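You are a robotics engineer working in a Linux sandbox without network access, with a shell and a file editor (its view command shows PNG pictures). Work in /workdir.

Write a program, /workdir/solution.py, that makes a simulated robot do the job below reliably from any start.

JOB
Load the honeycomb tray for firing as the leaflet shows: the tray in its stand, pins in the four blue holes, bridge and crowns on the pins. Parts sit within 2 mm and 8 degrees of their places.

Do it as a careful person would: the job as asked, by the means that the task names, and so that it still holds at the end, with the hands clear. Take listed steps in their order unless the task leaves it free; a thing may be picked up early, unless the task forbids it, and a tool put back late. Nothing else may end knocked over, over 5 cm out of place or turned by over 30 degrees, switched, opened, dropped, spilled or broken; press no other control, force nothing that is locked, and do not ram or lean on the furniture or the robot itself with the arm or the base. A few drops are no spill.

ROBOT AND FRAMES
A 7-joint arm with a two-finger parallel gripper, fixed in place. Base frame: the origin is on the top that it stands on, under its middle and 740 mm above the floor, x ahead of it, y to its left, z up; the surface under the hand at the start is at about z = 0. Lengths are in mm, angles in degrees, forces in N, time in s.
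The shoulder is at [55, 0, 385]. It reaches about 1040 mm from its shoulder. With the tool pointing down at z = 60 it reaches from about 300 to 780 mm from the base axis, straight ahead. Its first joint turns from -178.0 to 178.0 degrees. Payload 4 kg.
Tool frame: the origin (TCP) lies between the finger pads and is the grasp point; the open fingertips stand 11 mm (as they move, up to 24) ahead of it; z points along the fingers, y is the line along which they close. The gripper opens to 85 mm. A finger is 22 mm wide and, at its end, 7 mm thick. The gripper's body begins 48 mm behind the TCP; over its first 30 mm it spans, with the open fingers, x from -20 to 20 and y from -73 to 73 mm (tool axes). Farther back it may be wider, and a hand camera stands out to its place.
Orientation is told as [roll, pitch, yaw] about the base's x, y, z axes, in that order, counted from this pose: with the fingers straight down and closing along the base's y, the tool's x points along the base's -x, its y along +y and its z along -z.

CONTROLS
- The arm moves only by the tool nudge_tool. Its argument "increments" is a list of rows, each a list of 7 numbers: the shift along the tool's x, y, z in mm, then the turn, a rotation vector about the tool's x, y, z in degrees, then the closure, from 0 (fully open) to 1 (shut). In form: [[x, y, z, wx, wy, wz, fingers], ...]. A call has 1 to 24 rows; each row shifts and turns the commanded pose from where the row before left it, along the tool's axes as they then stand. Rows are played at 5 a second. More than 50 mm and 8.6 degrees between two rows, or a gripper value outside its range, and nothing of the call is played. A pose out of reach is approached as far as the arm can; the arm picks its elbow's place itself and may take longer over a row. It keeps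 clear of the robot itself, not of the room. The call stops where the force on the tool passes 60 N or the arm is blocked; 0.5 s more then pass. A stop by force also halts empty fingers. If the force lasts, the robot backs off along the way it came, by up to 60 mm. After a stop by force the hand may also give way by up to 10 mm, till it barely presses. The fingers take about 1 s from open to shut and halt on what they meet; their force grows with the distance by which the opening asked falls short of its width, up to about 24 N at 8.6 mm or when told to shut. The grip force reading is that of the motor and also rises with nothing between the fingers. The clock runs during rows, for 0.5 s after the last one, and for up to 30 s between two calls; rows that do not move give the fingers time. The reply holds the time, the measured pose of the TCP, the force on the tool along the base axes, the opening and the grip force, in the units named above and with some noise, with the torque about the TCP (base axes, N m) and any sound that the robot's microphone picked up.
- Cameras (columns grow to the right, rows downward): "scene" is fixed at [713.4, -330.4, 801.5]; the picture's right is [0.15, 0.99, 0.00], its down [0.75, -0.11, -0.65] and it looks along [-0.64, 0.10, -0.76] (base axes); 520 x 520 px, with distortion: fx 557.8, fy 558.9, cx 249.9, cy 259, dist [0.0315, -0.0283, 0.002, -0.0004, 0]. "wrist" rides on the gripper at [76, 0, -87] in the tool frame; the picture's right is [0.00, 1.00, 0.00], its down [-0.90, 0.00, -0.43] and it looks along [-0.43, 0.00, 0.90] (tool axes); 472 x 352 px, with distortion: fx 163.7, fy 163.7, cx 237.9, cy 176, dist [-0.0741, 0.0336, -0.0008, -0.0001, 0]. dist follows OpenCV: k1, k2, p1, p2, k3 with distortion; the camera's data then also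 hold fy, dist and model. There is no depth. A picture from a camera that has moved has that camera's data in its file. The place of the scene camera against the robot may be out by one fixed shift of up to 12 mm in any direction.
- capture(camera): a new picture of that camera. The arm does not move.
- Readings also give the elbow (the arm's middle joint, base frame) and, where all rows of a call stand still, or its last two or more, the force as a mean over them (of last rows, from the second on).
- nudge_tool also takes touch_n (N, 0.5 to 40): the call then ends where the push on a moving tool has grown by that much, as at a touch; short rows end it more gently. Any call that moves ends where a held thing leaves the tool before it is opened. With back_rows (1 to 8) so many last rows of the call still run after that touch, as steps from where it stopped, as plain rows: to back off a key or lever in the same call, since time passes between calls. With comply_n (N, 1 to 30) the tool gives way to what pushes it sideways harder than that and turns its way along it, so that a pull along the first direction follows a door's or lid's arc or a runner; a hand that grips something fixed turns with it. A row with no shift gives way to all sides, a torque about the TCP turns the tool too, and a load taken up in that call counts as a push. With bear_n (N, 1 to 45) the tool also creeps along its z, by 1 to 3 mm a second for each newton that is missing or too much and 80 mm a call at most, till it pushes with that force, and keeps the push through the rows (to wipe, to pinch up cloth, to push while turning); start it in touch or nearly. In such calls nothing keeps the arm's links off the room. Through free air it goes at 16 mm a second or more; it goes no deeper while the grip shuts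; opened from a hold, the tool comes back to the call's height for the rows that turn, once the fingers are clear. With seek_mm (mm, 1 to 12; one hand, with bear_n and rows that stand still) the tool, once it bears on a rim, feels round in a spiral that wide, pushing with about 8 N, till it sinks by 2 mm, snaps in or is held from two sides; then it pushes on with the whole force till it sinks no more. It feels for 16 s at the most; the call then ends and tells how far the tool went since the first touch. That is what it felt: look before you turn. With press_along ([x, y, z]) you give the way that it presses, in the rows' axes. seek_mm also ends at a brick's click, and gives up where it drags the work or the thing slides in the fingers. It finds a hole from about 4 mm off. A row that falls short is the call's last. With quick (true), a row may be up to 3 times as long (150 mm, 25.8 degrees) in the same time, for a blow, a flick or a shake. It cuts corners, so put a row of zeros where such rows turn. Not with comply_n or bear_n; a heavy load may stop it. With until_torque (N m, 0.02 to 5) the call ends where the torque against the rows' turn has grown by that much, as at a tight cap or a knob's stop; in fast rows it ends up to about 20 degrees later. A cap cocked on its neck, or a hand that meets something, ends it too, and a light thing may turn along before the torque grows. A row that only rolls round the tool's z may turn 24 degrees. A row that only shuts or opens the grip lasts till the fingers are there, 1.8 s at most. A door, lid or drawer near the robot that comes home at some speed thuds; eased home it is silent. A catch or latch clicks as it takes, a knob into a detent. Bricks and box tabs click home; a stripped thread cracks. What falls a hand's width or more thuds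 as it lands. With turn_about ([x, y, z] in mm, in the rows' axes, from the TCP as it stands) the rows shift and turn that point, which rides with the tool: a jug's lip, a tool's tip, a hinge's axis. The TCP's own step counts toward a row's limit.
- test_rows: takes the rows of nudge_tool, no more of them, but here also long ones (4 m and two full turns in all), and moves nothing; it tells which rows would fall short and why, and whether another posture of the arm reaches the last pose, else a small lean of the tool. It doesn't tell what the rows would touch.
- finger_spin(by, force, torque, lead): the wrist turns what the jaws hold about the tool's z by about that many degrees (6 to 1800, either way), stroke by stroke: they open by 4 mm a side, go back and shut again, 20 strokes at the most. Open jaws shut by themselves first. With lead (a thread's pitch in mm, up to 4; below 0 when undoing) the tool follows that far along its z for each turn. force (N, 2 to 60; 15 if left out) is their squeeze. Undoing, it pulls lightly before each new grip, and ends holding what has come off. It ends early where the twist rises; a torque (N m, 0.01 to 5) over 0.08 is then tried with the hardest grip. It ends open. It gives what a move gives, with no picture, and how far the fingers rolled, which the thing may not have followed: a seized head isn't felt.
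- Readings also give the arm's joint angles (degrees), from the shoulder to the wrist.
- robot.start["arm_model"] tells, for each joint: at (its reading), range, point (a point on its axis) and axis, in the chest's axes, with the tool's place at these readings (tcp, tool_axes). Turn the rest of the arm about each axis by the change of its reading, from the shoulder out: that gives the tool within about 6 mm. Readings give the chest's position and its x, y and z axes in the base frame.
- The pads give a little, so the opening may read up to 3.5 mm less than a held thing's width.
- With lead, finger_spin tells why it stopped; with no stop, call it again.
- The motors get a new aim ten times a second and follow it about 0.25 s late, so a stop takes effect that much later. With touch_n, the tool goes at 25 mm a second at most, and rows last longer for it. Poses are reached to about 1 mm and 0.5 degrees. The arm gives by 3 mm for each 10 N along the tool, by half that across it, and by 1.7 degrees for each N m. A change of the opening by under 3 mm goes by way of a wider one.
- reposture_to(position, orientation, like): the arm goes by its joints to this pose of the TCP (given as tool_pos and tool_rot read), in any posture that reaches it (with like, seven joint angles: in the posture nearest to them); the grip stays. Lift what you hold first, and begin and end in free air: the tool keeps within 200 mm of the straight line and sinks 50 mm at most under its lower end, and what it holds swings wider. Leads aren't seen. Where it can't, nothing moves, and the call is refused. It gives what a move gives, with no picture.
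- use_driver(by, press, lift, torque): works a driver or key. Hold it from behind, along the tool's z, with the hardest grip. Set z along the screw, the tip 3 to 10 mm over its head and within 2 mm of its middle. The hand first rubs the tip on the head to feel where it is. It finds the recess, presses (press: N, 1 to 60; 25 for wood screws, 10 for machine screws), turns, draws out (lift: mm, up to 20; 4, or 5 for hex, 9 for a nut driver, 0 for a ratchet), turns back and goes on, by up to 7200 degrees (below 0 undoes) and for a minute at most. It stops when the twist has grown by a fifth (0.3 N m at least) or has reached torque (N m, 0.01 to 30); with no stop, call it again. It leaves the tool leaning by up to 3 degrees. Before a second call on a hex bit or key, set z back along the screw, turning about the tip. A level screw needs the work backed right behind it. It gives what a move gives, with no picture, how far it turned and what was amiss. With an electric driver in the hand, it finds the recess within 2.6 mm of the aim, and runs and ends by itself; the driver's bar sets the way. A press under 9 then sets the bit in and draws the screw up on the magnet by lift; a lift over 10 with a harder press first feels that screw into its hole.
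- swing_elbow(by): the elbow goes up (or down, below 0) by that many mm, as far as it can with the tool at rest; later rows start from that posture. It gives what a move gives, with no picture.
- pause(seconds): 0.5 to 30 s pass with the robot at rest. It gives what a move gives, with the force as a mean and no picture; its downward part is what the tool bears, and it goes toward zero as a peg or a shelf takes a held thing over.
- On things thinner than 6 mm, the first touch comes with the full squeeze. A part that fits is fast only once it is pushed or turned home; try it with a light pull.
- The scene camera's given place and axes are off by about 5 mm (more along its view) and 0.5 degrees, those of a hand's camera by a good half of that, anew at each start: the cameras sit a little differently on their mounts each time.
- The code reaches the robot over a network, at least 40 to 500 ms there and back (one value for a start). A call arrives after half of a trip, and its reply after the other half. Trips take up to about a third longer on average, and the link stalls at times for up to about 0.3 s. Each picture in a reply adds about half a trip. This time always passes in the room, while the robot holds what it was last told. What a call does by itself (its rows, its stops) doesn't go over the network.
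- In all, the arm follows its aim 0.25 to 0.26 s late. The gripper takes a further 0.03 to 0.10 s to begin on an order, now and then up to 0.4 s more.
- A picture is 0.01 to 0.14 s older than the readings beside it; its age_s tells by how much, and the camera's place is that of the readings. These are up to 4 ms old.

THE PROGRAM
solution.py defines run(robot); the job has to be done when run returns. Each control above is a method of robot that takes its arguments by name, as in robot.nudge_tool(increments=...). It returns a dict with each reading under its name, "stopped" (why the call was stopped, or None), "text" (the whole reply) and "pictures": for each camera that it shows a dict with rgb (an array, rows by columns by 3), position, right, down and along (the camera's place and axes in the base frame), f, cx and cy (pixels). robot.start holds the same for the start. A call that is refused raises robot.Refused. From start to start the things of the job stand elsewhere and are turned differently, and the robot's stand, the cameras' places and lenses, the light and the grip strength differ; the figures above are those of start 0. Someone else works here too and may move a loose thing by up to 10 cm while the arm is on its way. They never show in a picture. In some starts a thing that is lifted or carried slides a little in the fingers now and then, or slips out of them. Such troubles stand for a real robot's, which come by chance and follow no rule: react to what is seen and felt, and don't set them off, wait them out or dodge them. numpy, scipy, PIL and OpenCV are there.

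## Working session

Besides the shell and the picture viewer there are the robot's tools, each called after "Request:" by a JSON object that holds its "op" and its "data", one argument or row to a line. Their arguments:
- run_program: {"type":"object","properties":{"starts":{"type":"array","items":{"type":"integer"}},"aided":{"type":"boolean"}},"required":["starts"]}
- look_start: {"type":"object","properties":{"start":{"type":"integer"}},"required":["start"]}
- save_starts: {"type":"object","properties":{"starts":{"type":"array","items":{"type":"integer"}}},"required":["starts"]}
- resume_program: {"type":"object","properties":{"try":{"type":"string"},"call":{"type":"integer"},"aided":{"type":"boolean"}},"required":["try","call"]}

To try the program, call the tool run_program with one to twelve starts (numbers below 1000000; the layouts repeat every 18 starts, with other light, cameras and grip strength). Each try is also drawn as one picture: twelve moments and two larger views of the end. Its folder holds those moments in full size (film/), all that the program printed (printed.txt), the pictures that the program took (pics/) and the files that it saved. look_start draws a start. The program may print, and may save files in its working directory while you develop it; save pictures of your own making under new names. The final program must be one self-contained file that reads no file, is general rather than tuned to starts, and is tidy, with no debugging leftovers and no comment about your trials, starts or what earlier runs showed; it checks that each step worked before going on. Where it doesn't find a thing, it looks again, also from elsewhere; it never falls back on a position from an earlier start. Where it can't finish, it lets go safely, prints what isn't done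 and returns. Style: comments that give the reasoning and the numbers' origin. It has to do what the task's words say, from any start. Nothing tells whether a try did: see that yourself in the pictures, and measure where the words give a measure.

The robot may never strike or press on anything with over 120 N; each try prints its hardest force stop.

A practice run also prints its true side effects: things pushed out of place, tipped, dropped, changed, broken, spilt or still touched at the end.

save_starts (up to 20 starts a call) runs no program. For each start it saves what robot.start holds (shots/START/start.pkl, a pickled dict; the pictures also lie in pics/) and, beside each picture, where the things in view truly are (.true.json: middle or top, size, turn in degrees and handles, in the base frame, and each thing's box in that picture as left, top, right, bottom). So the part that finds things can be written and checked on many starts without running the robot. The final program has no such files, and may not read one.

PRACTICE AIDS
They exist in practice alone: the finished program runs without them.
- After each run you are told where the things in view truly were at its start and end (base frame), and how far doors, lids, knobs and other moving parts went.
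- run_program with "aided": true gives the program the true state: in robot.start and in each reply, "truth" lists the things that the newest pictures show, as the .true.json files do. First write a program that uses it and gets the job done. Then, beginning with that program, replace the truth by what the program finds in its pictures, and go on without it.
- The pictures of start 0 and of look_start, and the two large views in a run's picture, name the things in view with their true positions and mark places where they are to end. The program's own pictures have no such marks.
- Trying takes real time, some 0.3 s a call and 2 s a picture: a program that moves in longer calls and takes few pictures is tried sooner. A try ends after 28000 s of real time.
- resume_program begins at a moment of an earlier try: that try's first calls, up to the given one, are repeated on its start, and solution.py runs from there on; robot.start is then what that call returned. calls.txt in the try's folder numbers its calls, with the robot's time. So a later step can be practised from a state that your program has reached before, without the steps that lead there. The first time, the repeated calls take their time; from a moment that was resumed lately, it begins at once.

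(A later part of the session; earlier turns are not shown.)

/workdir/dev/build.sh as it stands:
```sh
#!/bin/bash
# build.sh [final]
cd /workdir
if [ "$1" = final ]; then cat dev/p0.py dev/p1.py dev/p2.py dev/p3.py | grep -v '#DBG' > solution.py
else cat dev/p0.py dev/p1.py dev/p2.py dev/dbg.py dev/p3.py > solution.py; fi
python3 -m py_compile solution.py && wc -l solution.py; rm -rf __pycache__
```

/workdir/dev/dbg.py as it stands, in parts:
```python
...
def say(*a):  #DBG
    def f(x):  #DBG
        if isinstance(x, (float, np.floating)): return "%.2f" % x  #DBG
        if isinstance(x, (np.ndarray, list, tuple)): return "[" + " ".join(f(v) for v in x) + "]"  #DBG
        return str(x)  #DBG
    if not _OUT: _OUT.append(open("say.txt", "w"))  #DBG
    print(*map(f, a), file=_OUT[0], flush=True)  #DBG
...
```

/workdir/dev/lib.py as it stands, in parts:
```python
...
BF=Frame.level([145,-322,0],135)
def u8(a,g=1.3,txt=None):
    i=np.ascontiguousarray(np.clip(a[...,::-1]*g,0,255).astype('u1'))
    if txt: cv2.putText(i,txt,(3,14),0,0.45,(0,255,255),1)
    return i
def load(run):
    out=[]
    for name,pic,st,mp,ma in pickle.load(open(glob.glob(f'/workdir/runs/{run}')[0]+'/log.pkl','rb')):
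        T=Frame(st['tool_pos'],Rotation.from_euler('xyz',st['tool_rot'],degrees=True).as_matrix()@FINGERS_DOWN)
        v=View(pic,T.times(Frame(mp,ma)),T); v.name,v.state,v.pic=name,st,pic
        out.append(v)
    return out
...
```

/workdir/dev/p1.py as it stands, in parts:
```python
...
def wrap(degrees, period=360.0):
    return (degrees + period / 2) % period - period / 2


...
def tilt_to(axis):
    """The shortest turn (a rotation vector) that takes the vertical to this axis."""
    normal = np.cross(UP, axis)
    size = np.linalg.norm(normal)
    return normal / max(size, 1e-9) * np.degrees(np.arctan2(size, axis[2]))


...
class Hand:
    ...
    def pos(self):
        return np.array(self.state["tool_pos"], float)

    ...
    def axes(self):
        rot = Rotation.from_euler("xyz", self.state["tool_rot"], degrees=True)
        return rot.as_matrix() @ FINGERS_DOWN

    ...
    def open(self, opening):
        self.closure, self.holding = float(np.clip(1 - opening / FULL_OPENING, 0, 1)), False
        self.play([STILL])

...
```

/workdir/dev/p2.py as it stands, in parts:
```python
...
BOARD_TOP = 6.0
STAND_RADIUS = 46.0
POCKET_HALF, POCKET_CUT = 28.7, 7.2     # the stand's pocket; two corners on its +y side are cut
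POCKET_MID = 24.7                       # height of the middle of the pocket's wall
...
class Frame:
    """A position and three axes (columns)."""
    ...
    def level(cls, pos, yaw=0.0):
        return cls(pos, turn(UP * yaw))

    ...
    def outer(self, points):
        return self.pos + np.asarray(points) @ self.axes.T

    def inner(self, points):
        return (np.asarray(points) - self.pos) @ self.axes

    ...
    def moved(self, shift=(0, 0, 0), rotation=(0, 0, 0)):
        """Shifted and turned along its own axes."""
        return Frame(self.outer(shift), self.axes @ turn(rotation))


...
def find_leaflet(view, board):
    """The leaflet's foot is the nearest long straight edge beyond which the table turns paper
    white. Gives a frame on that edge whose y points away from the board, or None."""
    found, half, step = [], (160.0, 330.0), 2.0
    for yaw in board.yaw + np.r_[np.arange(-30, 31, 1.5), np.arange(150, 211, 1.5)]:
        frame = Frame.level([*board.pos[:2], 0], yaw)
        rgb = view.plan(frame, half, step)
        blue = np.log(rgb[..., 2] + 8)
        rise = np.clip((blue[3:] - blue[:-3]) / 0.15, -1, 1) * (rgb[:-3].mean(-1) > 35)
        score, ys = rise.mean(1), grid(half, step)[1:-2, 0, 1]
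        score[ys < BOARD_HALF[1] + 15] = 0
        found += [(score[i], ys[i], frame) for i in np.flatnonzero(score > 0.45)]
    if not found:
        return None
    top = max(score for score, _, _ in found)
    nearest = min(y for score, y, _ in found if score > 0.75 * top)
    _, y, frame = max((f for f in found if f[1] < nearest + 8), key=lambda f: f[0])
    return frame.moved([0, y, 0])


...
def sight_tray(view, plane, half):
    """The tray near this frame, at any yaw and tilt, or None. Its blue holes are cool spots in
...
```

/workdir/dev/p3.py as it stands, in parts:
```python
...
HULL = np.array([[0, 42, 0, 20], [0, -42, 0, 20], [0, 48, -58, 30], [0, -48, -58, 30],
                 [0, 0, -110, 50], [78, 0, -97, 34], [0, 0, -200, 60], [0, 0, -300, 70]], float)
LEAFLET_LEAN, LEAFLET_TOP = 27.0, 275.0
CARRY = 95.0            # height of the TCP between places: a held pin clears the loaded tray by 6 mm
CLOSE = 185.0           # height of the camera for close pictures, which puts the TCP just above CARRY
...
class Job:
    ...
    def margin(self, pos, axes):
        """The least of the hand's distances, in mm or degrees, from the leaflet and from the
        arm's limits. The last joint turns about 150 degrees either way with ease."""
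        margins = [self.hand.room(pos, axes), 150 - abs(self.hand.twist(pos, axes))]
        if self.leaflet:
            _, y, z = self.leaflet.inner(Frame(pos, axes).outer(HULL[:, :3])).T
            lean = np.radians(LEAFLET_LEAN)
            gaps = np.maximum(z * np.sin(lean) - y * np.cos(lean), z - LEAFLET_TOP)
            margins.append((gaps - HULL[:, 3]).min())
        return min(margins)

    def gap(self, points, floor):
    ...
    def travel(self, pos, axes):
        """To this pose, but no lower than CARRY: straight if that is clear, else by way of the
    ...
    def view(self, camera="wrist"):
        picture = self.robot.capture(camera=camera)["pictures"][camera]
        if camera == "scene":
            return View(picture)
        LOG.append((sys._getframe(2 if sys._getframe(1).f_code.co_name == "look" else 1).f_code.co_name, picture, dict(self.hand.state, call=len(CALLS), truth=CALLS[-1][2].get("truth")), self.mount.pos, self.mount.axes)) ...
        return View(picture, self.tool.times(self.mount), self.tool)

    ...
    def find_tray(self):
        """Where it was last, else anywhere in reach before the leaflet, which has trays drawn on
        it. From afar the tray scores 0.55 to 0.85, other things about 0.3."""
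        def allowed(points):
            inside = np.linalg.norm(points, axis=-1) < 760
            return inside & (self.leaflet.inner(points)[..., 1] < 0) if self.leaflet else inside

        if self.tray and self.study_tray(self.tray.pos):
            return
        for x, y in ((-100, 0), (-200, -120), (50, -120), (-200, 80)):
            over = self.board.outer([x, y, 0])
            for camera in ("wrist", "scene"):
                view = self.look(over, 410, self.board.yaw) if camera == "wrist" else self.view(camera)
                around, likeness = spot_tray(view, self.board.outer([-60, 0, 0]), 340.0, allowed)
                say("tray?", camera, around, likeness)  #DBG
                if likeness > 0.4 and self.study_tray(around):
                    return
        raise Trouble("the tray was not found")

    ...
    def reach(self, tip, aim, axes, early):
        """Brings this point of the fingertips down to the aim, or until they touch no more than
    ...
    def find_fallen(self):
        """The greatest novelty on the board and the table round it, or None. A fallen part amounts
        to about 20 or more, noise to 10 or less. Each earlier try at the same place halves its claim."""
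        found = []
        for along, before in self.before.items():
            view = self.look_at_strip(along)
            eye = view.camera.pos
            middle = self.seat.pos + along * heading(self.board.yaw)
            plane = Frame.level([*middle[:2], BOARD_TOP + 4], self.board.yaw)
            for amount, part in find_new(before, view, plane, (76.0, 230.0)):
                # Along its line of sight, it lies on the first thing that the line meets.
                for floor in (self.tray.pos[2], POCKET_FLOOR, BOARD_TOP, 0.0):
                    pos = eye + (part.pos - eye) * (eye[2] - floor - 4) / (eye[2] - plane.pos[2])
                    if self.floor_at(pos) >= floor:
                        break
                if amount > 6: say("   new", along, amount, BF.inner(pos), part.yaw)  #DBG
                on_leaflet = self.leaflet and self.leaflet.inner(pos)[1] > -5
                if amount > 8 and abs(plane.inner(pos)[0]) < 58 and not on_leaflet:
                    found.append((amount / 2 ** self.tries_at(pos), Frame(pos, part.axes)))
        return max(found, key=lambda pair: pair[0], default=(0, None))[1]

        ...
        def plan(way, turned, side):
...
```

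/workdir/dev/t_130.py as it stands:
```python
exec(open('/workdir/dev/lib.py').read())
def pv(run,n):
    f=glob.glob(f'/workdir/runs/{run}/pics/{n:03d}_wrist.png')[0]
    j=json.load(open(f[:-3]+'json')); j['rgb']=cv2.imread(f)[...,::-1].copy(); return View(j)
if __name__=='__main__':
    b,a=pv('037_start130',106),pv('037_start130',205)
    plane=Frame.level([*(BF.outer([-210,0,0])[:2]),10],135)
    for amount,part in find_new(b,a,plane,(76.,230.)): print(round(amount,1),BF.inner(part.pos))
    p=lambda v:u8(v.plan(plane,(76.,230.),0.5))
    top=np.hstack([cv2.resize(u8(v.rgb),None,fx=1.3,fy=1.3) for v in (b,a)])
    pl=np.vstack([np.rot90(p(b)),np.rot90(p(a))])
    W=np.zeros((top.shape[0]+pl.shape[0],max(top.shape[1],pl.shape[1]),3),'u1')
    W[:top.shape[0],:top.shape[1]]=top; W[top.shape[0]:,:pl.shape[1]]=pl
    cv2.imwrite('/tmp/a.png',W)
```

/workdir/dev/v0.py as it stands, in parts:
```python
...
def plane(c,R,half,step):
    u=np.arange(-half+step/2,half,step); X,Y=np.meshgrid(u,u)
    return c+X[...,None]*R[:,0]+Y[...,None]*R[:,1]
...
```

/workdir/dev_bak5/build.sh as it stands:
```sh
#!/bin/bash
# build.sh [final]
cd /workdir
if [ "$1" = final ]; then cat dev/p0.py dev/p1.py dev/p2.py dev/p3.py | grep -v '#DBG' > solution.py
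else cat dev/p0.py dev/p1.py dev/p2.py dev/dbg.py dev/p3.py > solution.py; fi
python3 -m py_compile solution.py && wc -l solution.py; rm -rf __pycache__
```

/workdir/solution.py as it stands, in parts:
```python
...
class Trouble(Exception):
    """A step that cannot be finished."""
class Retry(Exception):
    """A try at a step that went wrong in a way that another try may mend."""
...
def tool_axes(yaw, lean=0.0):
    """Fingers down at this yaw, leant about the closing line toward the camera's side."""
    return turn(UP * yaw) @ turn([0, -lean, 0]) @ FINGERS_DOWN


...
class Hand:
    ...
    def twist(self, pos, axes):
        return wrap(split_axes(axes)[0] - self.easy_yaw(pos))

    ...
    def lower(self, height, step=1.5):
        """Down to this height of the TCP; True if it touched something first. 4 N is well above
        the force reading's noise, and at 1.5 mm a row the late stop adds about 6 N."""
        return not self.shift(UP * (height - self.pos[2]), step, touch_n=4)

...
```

View /tmp/m.png

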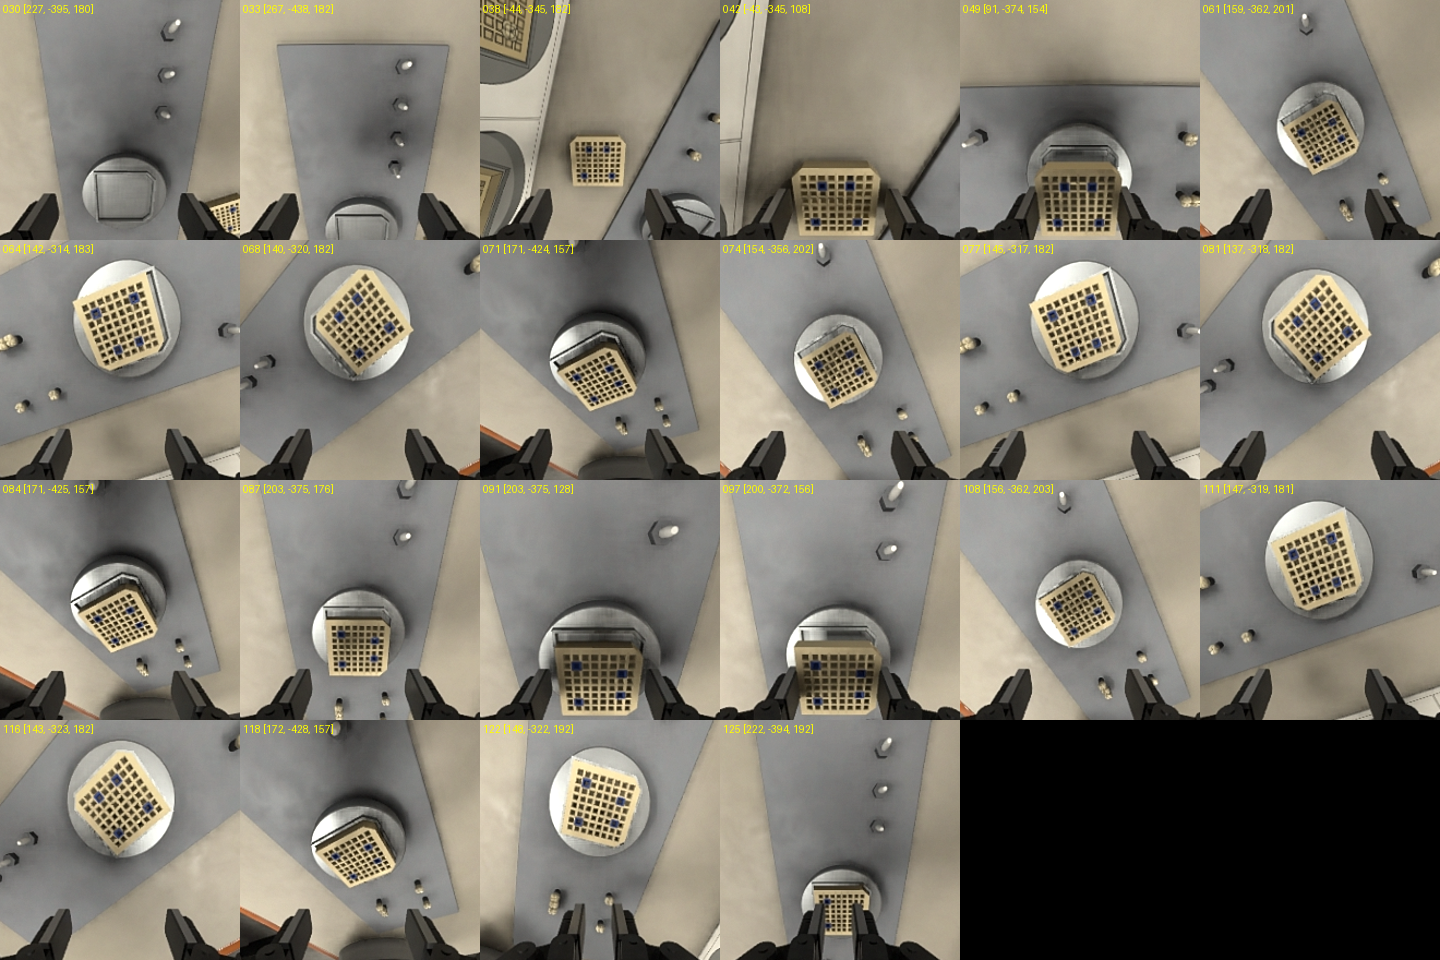

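```bash
cd /workdir && cat > dev/t_131.py <<'E'
__name__='x'
exec(open('/workdir/dev/t_130.py').read())
run='037_start131'
for n,guess in ((42,[26,-378,13]),(49,[145,-322,57]),(61,[145,-322,38]),(64,[145,-322,38]),(91,[140,-317,38]),(97,[145,-322,57]),(111,[145,-322,35])):
    v=pv(run,n); s=sight_tray(v,Frame.level(guess),45.)
    if s: print(n,'board',BF.inner(s.tray.pos),'yaw',round(s.tray.yaw,1),'tilt',tilt_to(s.tray.axes[:,2]),'in cam',v.camera.inner(s.tray.pos),len(s.holes),round(s.miss,2))
    else: print(n,None)
E
python3 dev/t_131.py; sed -n 26,56p runs/037_start131/calls.txt | awk '{printf "%s:%s:%s  ", $1,$2,substr($4,1,3)} END{print ""}'; cat dev/x_force.py
```

```text
42 board [ 46.26 124.93   8.93] yaw 66.4 tilt [-0.13 -0.69  0.  ] in cam [ -2.66  23.67 122.1 ] 56 0.21
49 board [-1.    0.5  53.85] yaw 134.7 tilt [-0.87 -0.1   0.  ] in cam [ -1.32  24.43 122.11] 56 0.11
61 board [ 2.28 -1.34 33.83] yaw 135.2 tilt [ 3.68  4.79 -0.  ] in cam [  2.39 -30.95 170.37] 60 0.14
64 board [ 5.72 -3.77 33.33] yaw 135.2 tilt [ 2.63  2.44 -0.  ] in cam [  1.11 -64.68 134.87] 60 0.14
91 board [ 3.57 -2.39 33.47] yaw 134.9 tilt [ 3.79  3.95 -0.  ] in cam [ -0.85  23.72 122.79] 58 0.1
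97 board [-1.96 -2.36 54.24] yaw 134.7 tilt [-0.51 -0.7   0.  ] in cam [ -1.48  23.43 122.93] 57 0.15
111 board [ 1.17 -3.27 30.77] yaw 135.4 tilt [ 0.29  0.35 -0.  ] in cam [ -0.93 -64.51 135.34] 59 0.12
26:56.6:cap  27:58.6:nud  28:64.2:nud  29:64.5:cap  30:69.5:nud  31:72.4:nud  32:72.8:cap  33:74.9:nud  34:76.6:nud  35:78.1:nud  36:81.3:nud  37:81.7:cap  38:84.0:nud  39:85.3:nud  40:86.6:nud  41:87.9:nud  42:89.2:nud  43:91.4:nud  44:92.9:nud  45:94.9:nud  46:97.6:nud  47:98.0:cap  48:103.1:nud  49:103.5:cap  50:110.5:nud  51:112.2:nud  52:112.6:cap  53:117.8:nud  54:118.2:cap  55:120.7:nud  56:122.8:nud  


# practice experiment: let go of parts on the way, to exercise the recovery
RNG = np.random.default_rng()
DROPS = {"pin": __PIN__, "crown": __CROWN__, "bridge": __BRIDGE__, "tray": __TRAY__}
_put, _carry, _lp, _lt = Job.put, Job.carry_tray, Job.load_pin, Job.load_tooth
NOW = [None]
def let_fall(self, goal, axes):
    hand = self.hand
    rows = hand.rows_to([(goal, axes)], 30.0)[:19]
    k = RNG.integers(0, len(rows) + 1)
    opened = float(1 - (hand.width + 3.5) / 85)
    inc = [[float(v) for v in r] + [hand.closure if i < k else opened] for i, r in enumerate([STILL] + rows[:k + 2] + [STILL] * 3)]
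    hand.state = self.robot.nudge_tool(increments=inc[:24])
    hand.closure, hand.holding = opened, False
    say("FORCED DROP", NOW[0], k, len(rows))
    for t in hand.state.get("truth") or []:
        if NOW[0] in t["name"] and "stand" not in t["name"]: say("      is", BF.inner(t["centre"]), t["yaw"], t["tilt"])
    raise Retry("dropped")
def put(self, in_hand, target, axes, depth):
    if DROPS[NOW[0]] > 0:
        DROPS[NOW[0]] -= 1
        let_fall(self, np.array([*(target - axes @ in_hand)[:2], CARRY]), axes)
    return _put(self, in_hand, target, axes, depth)
def carry(self, goal):
    if DROPS["tray"] > 0:
        DROPS["tray"] -= 1; NOW[0] = "tray"
        let_fall(self, goal.pos, goal.axes)
    return _carry(self, goal)
SEEN = set()
def lp(self, hole):
    NOW[0] = "pin"
    if tuple(hole) not in SEEN: DROPS["pin"] = int(RNG.random() < __PIN__)
    SEEN.add(tuple(hole)); return _lp(self, hole)
def lt(self, kind, holes):
    NOW[0] = kind.name
    if (kind.name, holes.tobytes()) not in SEEN: DROPS[kind.name] = int(RNG.random() < (__CROWN__ if kind is CROWN else __BRIDGE__))
    SEEN.add((kind.name, holes.tobytes())); return _lt(self, kind, holes)
Job.put, Job.carry_tray, Job.load_pin, Job.load_tooth = put, carry, lp, lt
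```

```bash
cd /workdir && cat > dev/t_leaf.py <<'E'
__name__='x'
exec(open('/workdir/dev/t_130.py').read())
import os
T={10:(-58,-527,134),11:(-90,-453,128),12:(-115,-450,144),13:(-86,-459,128),14:(-20,-547,135),15:(2,-530,134),16:(-50,-523,141),17:(-49,-489,127),0:(-29,-507,133),1:(-138,-420,141),2:(-74,-487,135),3:(-117,-452,127),4:(-48,-476,147),5:(-63,-513,138),6:(-65,-493,130),7:(-47,-490,125),8:(9,-524,129),9:(-87,-471,145)}
board=Frame.level([145,-322,6],135)
def ends(view,edge):
    rgb=view.plan(edge,(400.,8.),2.0)
    blue=np.log(rgb[...,2]+8)
    rise=np.clip((blue[-2:].mean(0)-blue[:2].mean(0))/0.15,-1,1)
    seen=(rgb[0].mean(-1)>35)&(rgb[-1].mean(-1)>35)
    cover=np.convolve((rise-0.5)*seen,np.ones(210),'valid')
    return (np.argmax(cover)-95)*2.0,rgb,rise,seen
rows=[]
for d in sorted(glob.glob('runs/03[237]_*')):
    run=os.path.basename(d); st=int(run.split('start')[1]); t=T[st%18]
    ns=[int(os.path.basename(f)[:3]) for f in sorted(glob.glob(f'{d}/pics/*_wrist.png'))]
    v=pv(run,ns[1]); L=find_leaflet(v,board)
    if L is None: print(run,None); continue
    x,rgb,rise,seen=ends(v,L); tr=L.inner([t[0],t[1],0])
    print(st,'true x',round(tr[0]),'y',round(tr[1]),'err',round(x-tr[0]),'yaw err',round(wrap(L.yaw-t[2],180),1),end=' | ')
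    im=u8(v.plan(L,(400.,14.),2/3)); 
    for e in (-210,210): cv2.line(im,(int((tr[0]+e+400)*1.5),0),(int((tr[0]+e+400)*1.5),10),(0,0,255),2)
    rows.append(im[::2])
cv2.imwrite('/tmp/a.png',np.vstack(rows))
E
python3 dev/t_leaf.py
```

```text
100 true x -9 y 95 err -7 yaw err -0.5 | 101 true x 39 y 97 err 5 yaw err -0.5 | 102 true x 128 y 97 err -138 yaw err -1.5 | 103 true x 39 y 99 err 5 yaw err 1.0 | 104 true x -42 y 101 err 2 yaw err 0.0 | 105 true x -52 y 98 err -6 yaw err -0.5 | 106 true x 25 y 100 err 1 yaw err 0.0 | 107 true x -14 y 97 err -10 yaw err 0.5 | 108 true x -14 y 99 err -2 yaw err 0.5 | 109 true x 158 y 99 err 4 yaw err 0.0 | 110 true x 38 y 95 err -6 yaw err 0.0 | 111 true x 49 y 93 err 1 yaw err -1.0 | 112 true x 78 y 99 err 0 yaw err 0.0 | 113 true x 27 y 96 err -5 yaw err 0.0 | 114 true x -1 y 98 err -5 yaw err -1.0 | 115 true x -30 y 98 err -2 yaw err -0.5 | 116 true x -71 y 96 err 7 yaw err 0.0 | 117 true x 93 y 100 err 5 yaw err -2.5 | 118 true x -9 y 97 err -7 yaw err -0.5 | 119 true x 39 y 97 err -1 yaw err -0.5 | 120 true x 128 y 97 err 2 yaw err -1.5 | 121 true x 32 y 102 err 2 yaw err -0.5 | 122 true x -42 y 99 err -12 yaw err 0.0 | 123 true x -52 y 98 err -2 yaw err -0.5 | 124 true x 25 y 94 err -3 yaw err 0.0 | 125 true x -14 y 95 err -8 yaw err 0.5 | 126 true x -21 y 98 err -3 yaw err -1.0 | 127 true x 152 y 93 err -2 yaw err -1.5 | 128 true x 38 y 95 err 2 yaw err 0.0 | 129 true x 49 y 97 err 1 yaw err -1.0 | 130 true x 78 y 97 err -4 yaw err 0.0 | 131 true x 27 y 100 err -5 yaw err 0.0 | 132 true x 6 y 98 err -4 yaw err 0.5 | 133 true x -30 y 94 err -8 yaw err -0.5 | 134 true x -65 y 100 err 27 yaw err 1.5 | 135 true x 100 y 100 err 0 yaw err -1.0 | 
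```

View /tmp/a.png

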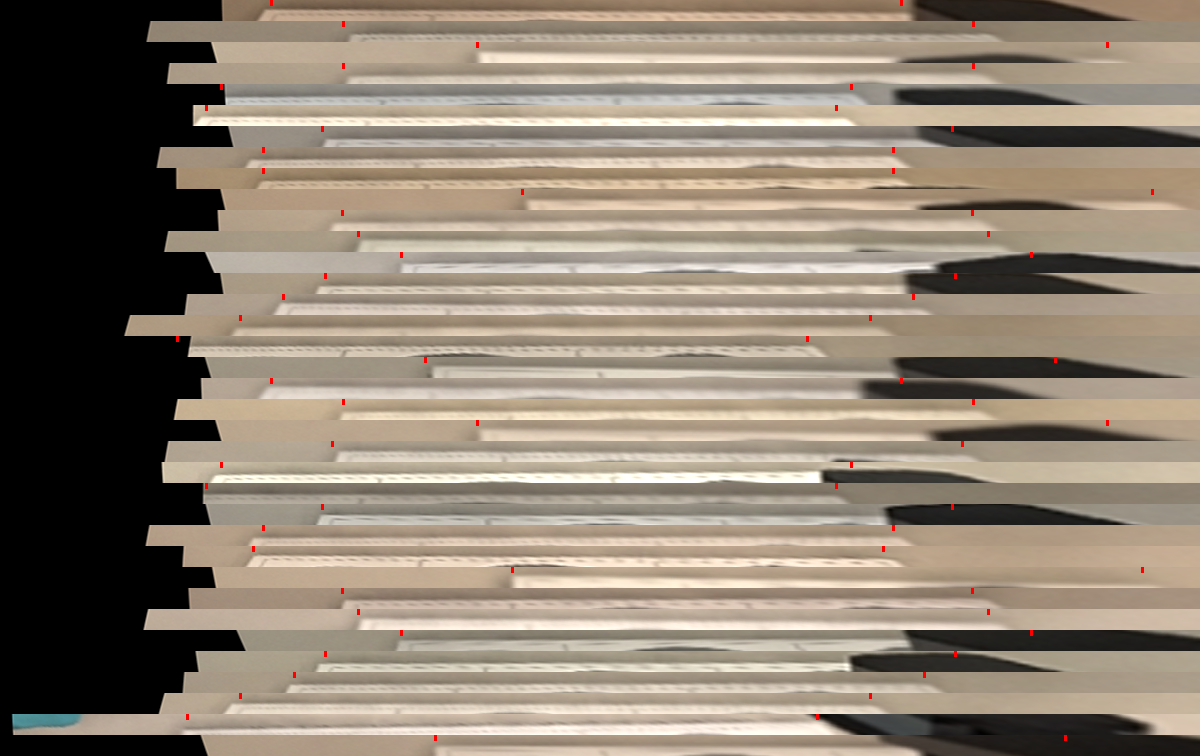

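```bash
cd /workdir && python3 - <<'E'
s=open('dev/t_leaf.py').read()
a=s.index('def ends'); 
s=s[:a]+'''def ends(view,edge):
    step=2.0
    blue=np.log(view.plan(edge,(400.,10.),step)[...,2]+8)
    rise=np.clip((blue[-5:].max(0)-blue[:2].mean(0))/0.15,0,1)
    seen=blue.min(0)>np.median(blue[0])-0.4
    cover=np.convolve((rise-0.6)*seen,np.ones(210),'valid')
    return (np.argmax(cover)-(len(cover)-1)/2)*step
errs=[]
import pickle
cache=pickle.load(open('/tmp/leaf.pkl','rb')) if os.path.exists('/tmp/leaf.pkl') else {}
for d in sorted(glob.glob('runs/0[123]*')):
    run=os.path.basename(d); st=int(run.split('start')[1]); t=T[st%18]
    ns=[int(os.path.basename(f)[:3]) for f in sorted(glob.glob(f'{d}/pics/*_wrist.png'))]
    if len(ns)<3: continue
    v=pv(run,ns[1])
    if abs(v.camera.pos[2]-410)>15: continue
    if run not in cache:
        L=find_leaflet(v,board); cache[run]=None if L is None else (L.pos,L.yaw)
    if cache[run] is None: print(run,None); continue
    L=Frame.level(*cache[run])
    x=ends(v,L); tr=L.inner([t[0],t[1],0]); errs.append(x-tr[0])
    if abs(x-tr[0])>14: print(run,'true x',round(tr[0]),'y',round(tr[1]),'err',round(x-tr[0]),'yaw err',round(wrap(L.yaw-t[2],180),1))
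pickle.dump(cache,open('/tmp/leaf.pkl','wb'))
print(len(errs),np.percentile(errs,[0,5,50,95,100]))
'''
open('dev/t_leaf.py','w').write(s)
E
python3 dev/t_leaf.py
```

```text
135 [-11.58  -8.95  -2.11   2.98   9.4 ]
```

```bash
cd /workdir && grep -n "LEAFLET\|leaflet" dev/p[123].py | cut -c1-150 && python3 - <<'E'
def sub(path, old, new):
    s=open(path).read(); assert s.count(old)==1,(path,old,s.count(old)); open(path,'w').write(s.replace(old,new))
p='dev/p2.py'
sub(p,'''STAND_RADIUS = 46.0
''','''LEAFLET_HALF, LEAFLET_TOP = 210.0, 275.0
LEAFLET_LEAN = 27.0                     # backward, from the vertical
STAND_RADIUS = 46.0
''')
sub(p,'''    white. Gives a frame on that edge whose y points away from the board, or None."""''',
'''    white. Gives a frame in the middle of that edge, its y pointing into the leaflet, or None."""''')
sub(p,'''    return frame.moved([0, y, 0])
''','''    # The middle is where the leaflet's length covers the most of that edge; the dark fingers hide some.
    blue = np.log(view.plan(frame.moved([0, y, 0]), (400.0, 10.0), step)[..., 2] + 8)
    rise = np.clip((blue[-5:].max(0) - blue[:2].mean(0)) / 0.15, 0, 1)
    seen = blue.min(0) > np.median(blue[0]) - 0.4
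    cover = np.convolve((rise - 0.6) * seen, np.ones(round(2 * LEAFLET_HALF / step)), "valid")
    return frame.moved([(np.argmax(cover) - len(cover) // 2) * step, y, 0], [-LEAFLET_LEAN, 0, 0])
''')
p='dev/p3.py'
sub(p,'LEAFLET_LEAN, LEAFLET_TOP = 27.0, 275.0\n','')
sub(p,'''            _, y, z = self.leaflet.inner(Frame(pos, axes).outer(HULL[:, :3])).T
            lean = np.radians(LEAFLET_LEAN)
            gaps = np.maximum(z * np.sin(lean) - y * np.cos(lean), z - LEAFLET_TOP)
            margins.append((gaps - HULL[:, 3]).min())
        return min(margins)
''','''            centres = Frame(pos, axes).outer(HULL[:, :3])
            x, y, _ = self.leaflet.inner(centres).T
            gaps = np.max([-y, centres[:, 2] - LEAFLET_TOP, abs(x) - LEAFLET_HALF - 12], 0)     # ends known to 12
            margins.append((gaps - HULL[:, 3]).min())
        return min(margins)

    def is_in_sight(self, view, points):
        """Whether the points lie neither behind nor under the leaflet, give or take 8 mm. What seems
        to lie there is only drawn on it."""
        if not self.leaflet:
            return True
        eye, (x, y, _) = self.leaflet.inner(view.camera.pos), np.moveaxis(self.leaflet.inner(points), -1, 0)
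        crossing = x + (eye[0] - x) * y / np.maximum(y - eye[1], 1)
        return (y < 8) | (np.minimum(abs(x), abs(crossing)) > LEAFLET_HALF + 8)
''')
sub(p,'''        """Where it was last, else anywhere in reach before the leaflet, which has trays drawn on
        it. From afar the tray scores 0.55 to 0.85, other things about 0.3."""
        def allowed(points):
            inside = np.linalg.norm(points, axis=-1) < 760
            return inside & (self.leaflet.inner(points)[..., 1] < 0) if self.leaflet else inside
''','''        """Where it was last, else anywhere in reach. From afar the tray scores 0.55 to 0.85, other
        things about 0.3."""
        def allowed(points):
            return (np.linalg.norm(points, axis=-1) < 760) & self.is_in_sight(view, points)
''')
sub(p,'''                on_leaflet = self.leaflet and self.leaflet.inner(pos)[1] > -5
                if amount > 8 and abs(plane.inner(pos)[0]) < 58 and not on_leaflet:
''','''                if amount > 4 and abs(plane.inner(pos)[0]) < 58 and self.is_in_sight(view, pos):
''')
E
grep -n "def find_fallen" -A 26 dev/p3.py
cat > dev/x_table.py <<'E'


# practice experiment: let pins fall on the table round the leaflet, to exercise the recovery
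RNG = np.random.default_rng()
_put, _lp = Job.put, Job.load_pin
TODO, SEEN = [0], set()
def put(self, in_hand, target, axes, depth):
    if TODO[0]:
        TODO[0] = 0
        hand = self.hand
        foot = Frame.level(self.leaflet.pos, self.leaflet.yaw)
        x0 = foot.inner(BF.outer([RNG.uniform(-220, 20), 100, 0]))[0]
        mode = RNG.choice(["face", "front", "end", "other"], p=[.35, .25, .25, .15])
        end = foot.outer([-LEAFLET_HALF - RNG.uniform(25, 60), RNG.uniform(-10, 40), 0])
        if mode == "end" and BF.inner(end)[0] < -250: mode = "front"
        if mode == "face": p, z = foot.outer([x0, 6, 0]), CARRY
        elif mode == "front": p, z = foot.outer([x0, -RNG.uniform(15, 30), 0]), 45
        elif mode == "end": p, z = end, 45
        else: p, z = BF.outer([RNG.uniform(-230, 20), -RNG.uniform(85, 130), 0]), 45
        p = np.array([*p[:2], z])
        ax = max((tool_axes(y) for y in range(0, 360, 15)), key=lambda a: min(self.margin(p, a), 15) - abs(hand.twist(p, a)) / 100)
        self.travel(p, ax)
        hand.lower(z, 5.0)
        hand.open(hand.width + 10)
        self.robot.pause(seconds=1.5)
        hand.rise(CARRY)
        st = self.robot.capture(camera="wrist")
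        say("FORCED DROP", mode, BF.inner(p))
        for t in st.get("truth") or []:
            if "pin" in t["name"] and t["centre"][2] < 15: say("      is", BF.inner(t["centre"]), "leaflet", foot.inner(t["centre"]), t["yaw"], t["tilt"])
        raise Retry("dropped")
    return _put(self, in_hand, target, axes, depth)
def lp(self, hole):
    if tuple(hole) not in SEEN: TODO[0] = 1
    SEEN.add(tuple(hole)); return _lp(self, hole)
def lt(self, kind, holes):
    raise Trouble("pins done")
Job.put, Job.load_pin, Job.load_tooth = put, lp, lt
E
bash dev/build.sh && cat dev/x_table.py >> solution.py
```

```text
dev/p2.py:4:# Sizes are the parts' own, measured in close pictures of them and of the leaflet.
dev/p2.py:30:# The leaflet's steps after the tray, each with its blue holes: four pins, the bridge on the close
dev/p2.py:160:def find_leaflet(view, board):
dev/p2.py:161:    """The leaflet's foot is the nearest long straight edge beyond which the table turns paper
dev/p3.py:8:LEAFLET_LEAN, LEAFLET_TOP = 27.0, 275.0
dev/p3.py:21:        self.leaflet = self.board = self.tray = self.seat = None
dev/p3.py:35:        """The least of the hand's distances, in mm or degrees, from the leaflet and from the
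dev/p3.py:38:        if self.leaflet:
dev/p3.py:39:            _, y, z = self.leaflet.inner(Frame(pos, axes).outer(HULL[:, :3])).T
dev/p3.py:40:            lean = np.radians(LEAFLET_LEAN)
dev/p3.py:41:            gaps = np.maximum(z * np.sin(lean) - y * np.cos(lean), z - LEAFLET_TOP)
dev/p3.py:116:        """The fixed camera's picture, then pictures from above the leaflet's height, round the robot."""
dev/p3.py:118:        hand.move((hand.pos + UP * max(0, LEAFLET_TOP + 45 - hand.pos[2]), hand.axes))
dev/p3.py:125:        """Roughly from afar, then with the leaflet from above. The whole board scores 0.55 to 0.8."""
dev/p3.py:139:                self.board, self.leaflet = board, find_leaflet(view, board)
dev/p3.py:141:                    self.leaflet = self.leaflet or find_leaflet(
dev/p3.py:143:                say("leaflet", self.leaflet and (board.inner(self.leaflet.pos), self.leaflet.yaw))  #DBG
dev/p3.py:178:        """Where it was last, else anywhere in reach before the leaflet, which has trays drawn on
dev/p3.py:182:            return inside & (self.leaflet.inner(points)[..., 1] < 0) if self.leaflet else inside
dev/p3.py:461:                on_leaflet = self.leaflet and self.leaflet.inner(pos)[1] > -5
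dev/p3.py:462:                if amount > 8 and abs(plane.inner(pos)[0]) < 58 and not on_leaflet:
452:    def find_fallen(self):
453-        """The greatest novelty on the board and the table round it, or None. A fallen part amounts
454-        to about 20 or more, noise to 10 or less. Each earlier try at the same place halves its claim."""
455-        found = []
456-        for along, before in self.before.items():
457-            view = self.look_at_strip(along)
458-            eye = view.camera.pos
459-            middle = self.seat.pos + along * heading(self.board.yaw)
460-            plane = Frame.level([*middle[:2], BOARD_TOP + 4], self.board.yaw)
461-            for amount, part in find_new(before, view, plane, (76.0, 230.0)):
462-                # Along its line of sight, it lies on the first thing that the line meets.
463-                for floor in (self.tray.pos[2], POCKET_FLOOR, BOARD_TOP, 0.0):
464-                    pos = eye + (part.pos - eye) * (eye[2] - floor - 4) / (eye[2] - plane.pos[2])
465-                    if self.floor_at(pos) >= floor:
466-                        break
467-                if amount > 6: say("   new", along, amount, BF.inner(pos), part.yaw)  #DBG
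468-                if amount > 4 and abs(plane.inner(pos)[0]) < 58 and self.is_in_sight(view, pos):
469-                    found.append((amount / 2 ** self.tries_at(pos), Frame(pos, part.axes)))
470-        return max(found, key=lambda pair: pair[0], default=(0, None))[1]
471-
472-    def tries_at(self, point):
473-        return sum(np.linalg.norm((point - other)[:2]) < 4 for other in self.handled)
474-
475-    def clear_spot(self):
476-        """The place on the board with the most room for a hand that lies nearly flat, its fingers
477-        along the frame's x. Lying flat, the hand turns only half as far before the last joint stops."""
478-        def room(spot):
1482 solution.py
```

Request:
{"op": "run_program", "data": {
  "starts": [130,138,145,135],
  "aided": true
}}

```text
start 130: the program ran to its end; ended at 801 s after 508 calls; force stops 0; side effects: none; picture: runs/038_start130/film.png
truly, at the start (base frame, mm): honeycomb tray middle [199.0, -198.0, 7.0], turned -11.0 degrees; firing pin middle [226.0, -452.0, 20.0], turned -45.0 degrees; firing pin middle [204.0, -430.0, 20.0], turned -45.0 degrees; firing pin middle [181.0, -407.0, 20.0], turned -45.0 degrees; firing pin middle [249.0, -475.0, 20.0], turned -45.0 degrees; unglazed crown middle [57.0, -283.0, 19.0], turned 135.0 degrees; unglazed crown middle [29.0, -254.0, 19.0], turned 135.0 degrees; porcelain bridge middle [85.0, -226.0, 19.0], turned 135.0 degrees; leaflet middle [-48.0, -476.0, 133.0], turned 147.0 degrees; steel tray stand middle [145.0, -322.0, 16.0], turned 135.0 degrees; firing board middle [145.0, -322.0, 10.0], turned 135.0 degrees
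truly, at the end (base frame, mm): honeycomb tray middle [145.0, -322.0, 29.0], turned 135.0 degrees; firing pin middle [128.0, -327.0, 40.0], turned -45.0 degrees; firing pin middle [210.0, -540.0, 13.0], turned 0.0 degrees; firing pin middle [69.0, -407.0, 13.0], turned 45.0 degrees; firing pin middle [141.0, -339.0, 40.0], turned -45.0 degrees; unglazed crown middle [57.0, -283.0, 19.0], turned 135.0 degrees; unglazed crown middle [28.0, -254.0, 19.0], turned 135.0 degrees; porcelain bridge middle [85.0, -226.0, 19.0], turned 135.0 degrees; steel tray stand middle [145.0, -322.0, 16.0], turned 135.0 degrees; firing board middle [145.0, -322.0, 10.0], turned 135.0 degrees; leaflet middle [-48.0, -476.0, 133.0], turned 147.0 degrees; folded teal shirt middle [470.0, -652.0, 29.0], turned 136.0 degrees; folded teal shirt middle [467.0, -659.0, 9.0], turned 134.0 degrees
A step failed: it slipped out of the fingers.
A step failed: dropped.
A step failed: a pin was not found.
A step failed: dropped.
A step failed: a pin was not found.
A step failed: a pin was not found.
A step failed: a pin was not found.
A step failed: a pin was not found.
A step failed: a pin was not found.
Fetching a fallen pin.
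A step failed: the fingers closed to 0.2 mm instead of 25.0 mm.
A step failed: a pin was not found.
Fetching a fallen pin.
A step failed: the fingers had no room round a fallen pin.
Fetching a fallen pin.
A step failed: the fingers had no room round a fallen pin.
Fetching a fallen pin.
A step failed: the fingers closed to 0.2 mm instead of 4.8 mm.
Stopped: the fingers closed to 0.2 mm instead of 4.8 mm. Not in place: pin, pin, bridge, crown, crown.

start 138: the program ran to its end; ended at 1218 s after 766 calls; force stops 0; side effects: none; picture: runs/038_start138/film.png
truly, at the start (base frame, mm): honeycomb tray middle [314.0, -470.0, 10.0], turned 30.0 degrees; firing pin middle [226.0, -453.0, 20.0], turned -45.0 degrees; firing pin middle [204.0, -430.0, 20.0], turned -45.0 degrees; firing pin middle [181.0, -407.0, 20.0], turned -45.0 degrees; firing pin middle [249.0, -475.0, 20.0], turned -45.0 degrees; unglazed crown middle [57.0, -283.0, 19.0], turned 135.0 degrees; unglazed crown middle [28.0, -254.0, 19.0], turned 135.0 degrees; porcelain bridge middle [85.0, -226.0, 19.0], turned 135.0 degrees
truly, at the end (base frame, mm): honeycomb tray middle [145.0, -322.0, 29.0], turned 135.0 degrees; firing pin middle [68.0, -488.0, 3.0], turned 144.0 degrees; firing pin middle [140.0, -339.0, 40.0], turned 48.0 degrees; firing pin middle [128.0, -326.0, 40.0], turned 27.0 degrees; firing pin middle [274.0, -394.0, 8.0], turned 24.0 degrees; unglazed crown middle [57.0, -283.0, 19.0], turned 135.0 degrees; unglazed crown middle [28.0, -254.0, 19.0], turned 135.0 degrees; porcelain bridge middle [85.0, -226.0, 19.0], turned 135.0 degrees; steel tray stand middle [145.0, -322.0, 16.0], turned 135.0 degrees; firing board middle [145.0, -322.0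, 10.0], turned 135.0 degrees; leaflet middle [-128.0, -462.0, 133.0], turned 140.0 degrees; folded teal shirt middle [470.0, -652.0, 29.0], turned 136.0 degrees
A step failed: dropped.
Fetching a fallen pin.
A step failed: the fingers met something on their way to the part.
Fetching a fallen pin.
A step failed: the fingers had no room round a fallen pin.
Fetching a fallen pin.
A step failed: dropped.
Fetching a fallen pin.
A step failed: dropped.
Fetching a fallen pin.
A step failed: the fingers had no room round a fallen pin.
Fetching a fallen pin.
A step failed: the fingers had no room round a fallen pin.
Fetching a fallen pin.
A step failed: the fingers closed to 0.0 mm instead of 4.8 mm.
Fetching a fallen pin.
A step failed: the fingers had no room round a fallen pin.
A step failed: a pin was not found.
Fetching a fallen pin.
A step failed: the fingers closed to 0.1 mm instead of 4.8 mm.
A step failed: a pin was not found.
Fetching a fallen pin.
A step failed: the pin is not on the spot where it was laid.
A step failed: the tray is no longer where it was.
A step failed: the tray is not seen between the fingers.
A step failed: the tray is no longer where it was.
A step failed: a pin was not found.
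A step failed: a pin was not found.
A step failed: a pin was not found.
Stopped: a pin was not found. Not in place: pin, pin, bridge, crown, crown.

start 145: the program ran to its end; ended at 1503 s after 756 calls; force stops 0; side effects: none; picture: runs/038_start145/film.png
truly, at the start (base frame, mm): honeycomb tray middle [358.0, -341.0, 7.0], turned -13.0 degrees; firing pin middle [226.0, -452.0, 20.0], turned -45.0 degrees; firing pin middle [204.0, -430.0, 20.0], turned -45.0 degrees; firing pin middle [181.0, -407.0, 20.0], turned -45.0 degrees; firing pin middle [249.0, -475.0, 20.0], turned -45.0 degrees; unglazed crown middle [57.0, -283.0, 19.0], turned 135.0 degrees; unglazed crown middle [29.0, -254.0, 19.0], turned 135.0 degrees; porcelain bridge middle [85.0, -226.0, 19.0], turned 135.0 degrees; steel tray stand middle [145.0, -322.0, 16.0], turned 135.0 degrees; folded teal shirt middle [470.0, -652.0, 29.0], turned 136.0 degrees; firing board middle [145.0, -322.0, 10.0], turned 135.0 degrees; folded teal shirt middle [467.0, -659.0, 9.0], turned 134.0 degrees
truly, at the end (base frame, mm): honeycomb tray middle [145.0, -322.0, 29.0], turned 135.0 degrees; firing pin middle [140.0, -339.0, 40.0], turned 42.0 degrees; firing pin middle [188.0, -532.0, 13.0], turned -75.0 degrees; firing pin middle [127.0, -326.0, 40.0], turned -45.0 degrees; firing pin middle [145.0, -301.0, 40.0], turned -117.0 degrees; unglazed crown middle [56.0, -283.0, 19.0], turned 135.0 degrees; unglazed crown middle [28.0, -254.0, 19.0], turned 135.0 degrees; porcelain bridge middle [84.0, -226.0, 19.0], turned 135.0 degrees; steel tray stand middle [145.0, -322.0, 16.0], turned 135.0 degrees; firing board middle [145.0, -322.0, 10.0], turned 135.0 degrees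; folded teal shirt middle [470.0, -652.0, 29.0], turned 136.0 degrees; folded teal shirt middle [467.0, -659.0, 9.0], turned 134.0 degrees; leaflet middle [-149.0, -428.0, 133.0], turned 138.0 degrees
A step failed: dropped.
Fetching a fallen pin.
A step failed: the fingers closed to 0.1 mm instead of 4.8 mm.
A step failed: a pin was not found.
A step failed: dropped.
Fetching a fallen pin.
A step failed: the hand met something above the part.
Fetching a fallen pin.
A step failed: the fingers closed to 0.0 mm instead of 4.8 mm.
Fetching a fallen pin.
A step failed: the fingers had no room round a fallen pin.
Fetching a fallen pin.
A step failed: dropped.
Fetching a fallen pin.
A step failed: the fingers closed to 0.0 mm instead of 4.8 mm.
Fetching a fallen pin.
A step failed: the fingers had no room round a fallen pin.
Fetching a fallen pin.
A step failed: it slipped out of the fingers.
Fetching a fallen pin.
Fetching a fallen pin.
A step failed: the fingers closed to 0.0 mm instead of 4.8 mm.
Fetching a fallen pin.
A step failed: the fingers closed to 0.4 mm instead of 4.8 mm.
A step failed: a pin was not found.
Fetching a fallen pin.
A step failed: the fingers had no room round a fallen pin.
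Fetching a fallen pin.
A step failed: the fingers closed to 0.1 mm instead of 4.8 mm.
Fetching a fallen pin.
A step failed: the fingers closed to 0.0 mm instead of 4.8 mm.
Fetching a fallen pin.
A step failed: the fingers had no room round a fallen pin.
Fetching a fallen pin.
A step failed: the fingers closed to 0.0 mm instead of 4.8 mm.
Fetching a fallen pin.
A step failed: the fingers had no room round a fallen pin.
Stopped: the fingers had no room round a fallen pin. Not in place: pin, bridge, crown, crown.

start 135: the program ran to its end; ended at 898 s after 484 calls; force stops 0; side effects: none; picture: runs/038_start135/film.png
truly, at the start (base frame, mm): honeycomb tray middle [263.0, -420.0, 13.0], turned -51.0 degrees; firing pin middle [204.0, -430.0, 20.0], turned -45.0 degrees; unglazed crown middle [57.0, -283.0, 19.0], turned 135.0 degrees; unglazed crown middle [28.0, -254.0, 19.0], turned 135.0 degrees; porcelain bridge middle [85.0, -226.0, 19.0], turned 135.0 degrees; steel tray stand middle [145.0, -322.0, 16.0], turned 135.0 degrees; firing board middle [145.0, -322.0, 10.0], turned 135.0 degrees; folded teal shirt middle [470.0, -652.0, 29.0], turned 136.0 degrees
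truly, at the end (base frame, mm): honeycomb tray middle [145.0, -322.0, 29.0], turned 135.0 degrees; firing pin middle [194.0, -559.0, 13.0], turned -45.0 degrees; firing pin middle [128.0, -326.0, 40.0], turned -45.0 degrees; firing pin middle [225.0, -541.0, 13.0], turned -71.0 degrees; firing pin middle [141.0, -339.0, 40.0], turned -45.0 degrees; unglazed crown middle [57.0, -282.0, 19.0], turned 135.0 degrees; unglazed crown middle [29.0, -254.0, 19.0], turned 135.0 degrees; porcelain bridge middle [85.0, -226.0, 19.0], turned 135.0 degrees; steel tray stand middle [145.0, -321.0, 16.0], turned 135.0 degrees; firing board middle [145.0, -321.0, 10.0], turned 135.0 degrees; leaflet middle [-87.0, -471.0, 133.0], turned 145.0 degrees; folded teal shirt middle [470.0, -652.0, 29.0], turned 136.0 degrees; folded teal shirt middle [467.0, -659.0, 9.0], turned 134.0 degrees
A step failed: dropped.
A step failed: a pin was not found.
A step failed: dropped.
A step failed: a pin was not found.
A step failed: a pin was not found.
A step failed: a pin was not found.
A step failed: a pin was not found.
Fetching a fallen pin.
A step failed: the fingers closed to 0.0 mm instead of 25.0 mm.
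Fetching a fallen pin.
A step failed: the fingers had no room round a fallen pin.
Fetching a fallen pin.
A step failed: the fingers closed to 0.0 mm instead of 25.0 mm.
Fetching a fallen pin.
A step failed: the fingers closed to 0.0 mm instead of 25.0 mm.
A step failed: a pin was not found.
Fetching a fallen pin.
A step failed: the fingers had no room round a fallen pin.
Stopped: the fingers had no room round a fallen pin. Not in place: pin, pin, bridge, crown, crown.
```

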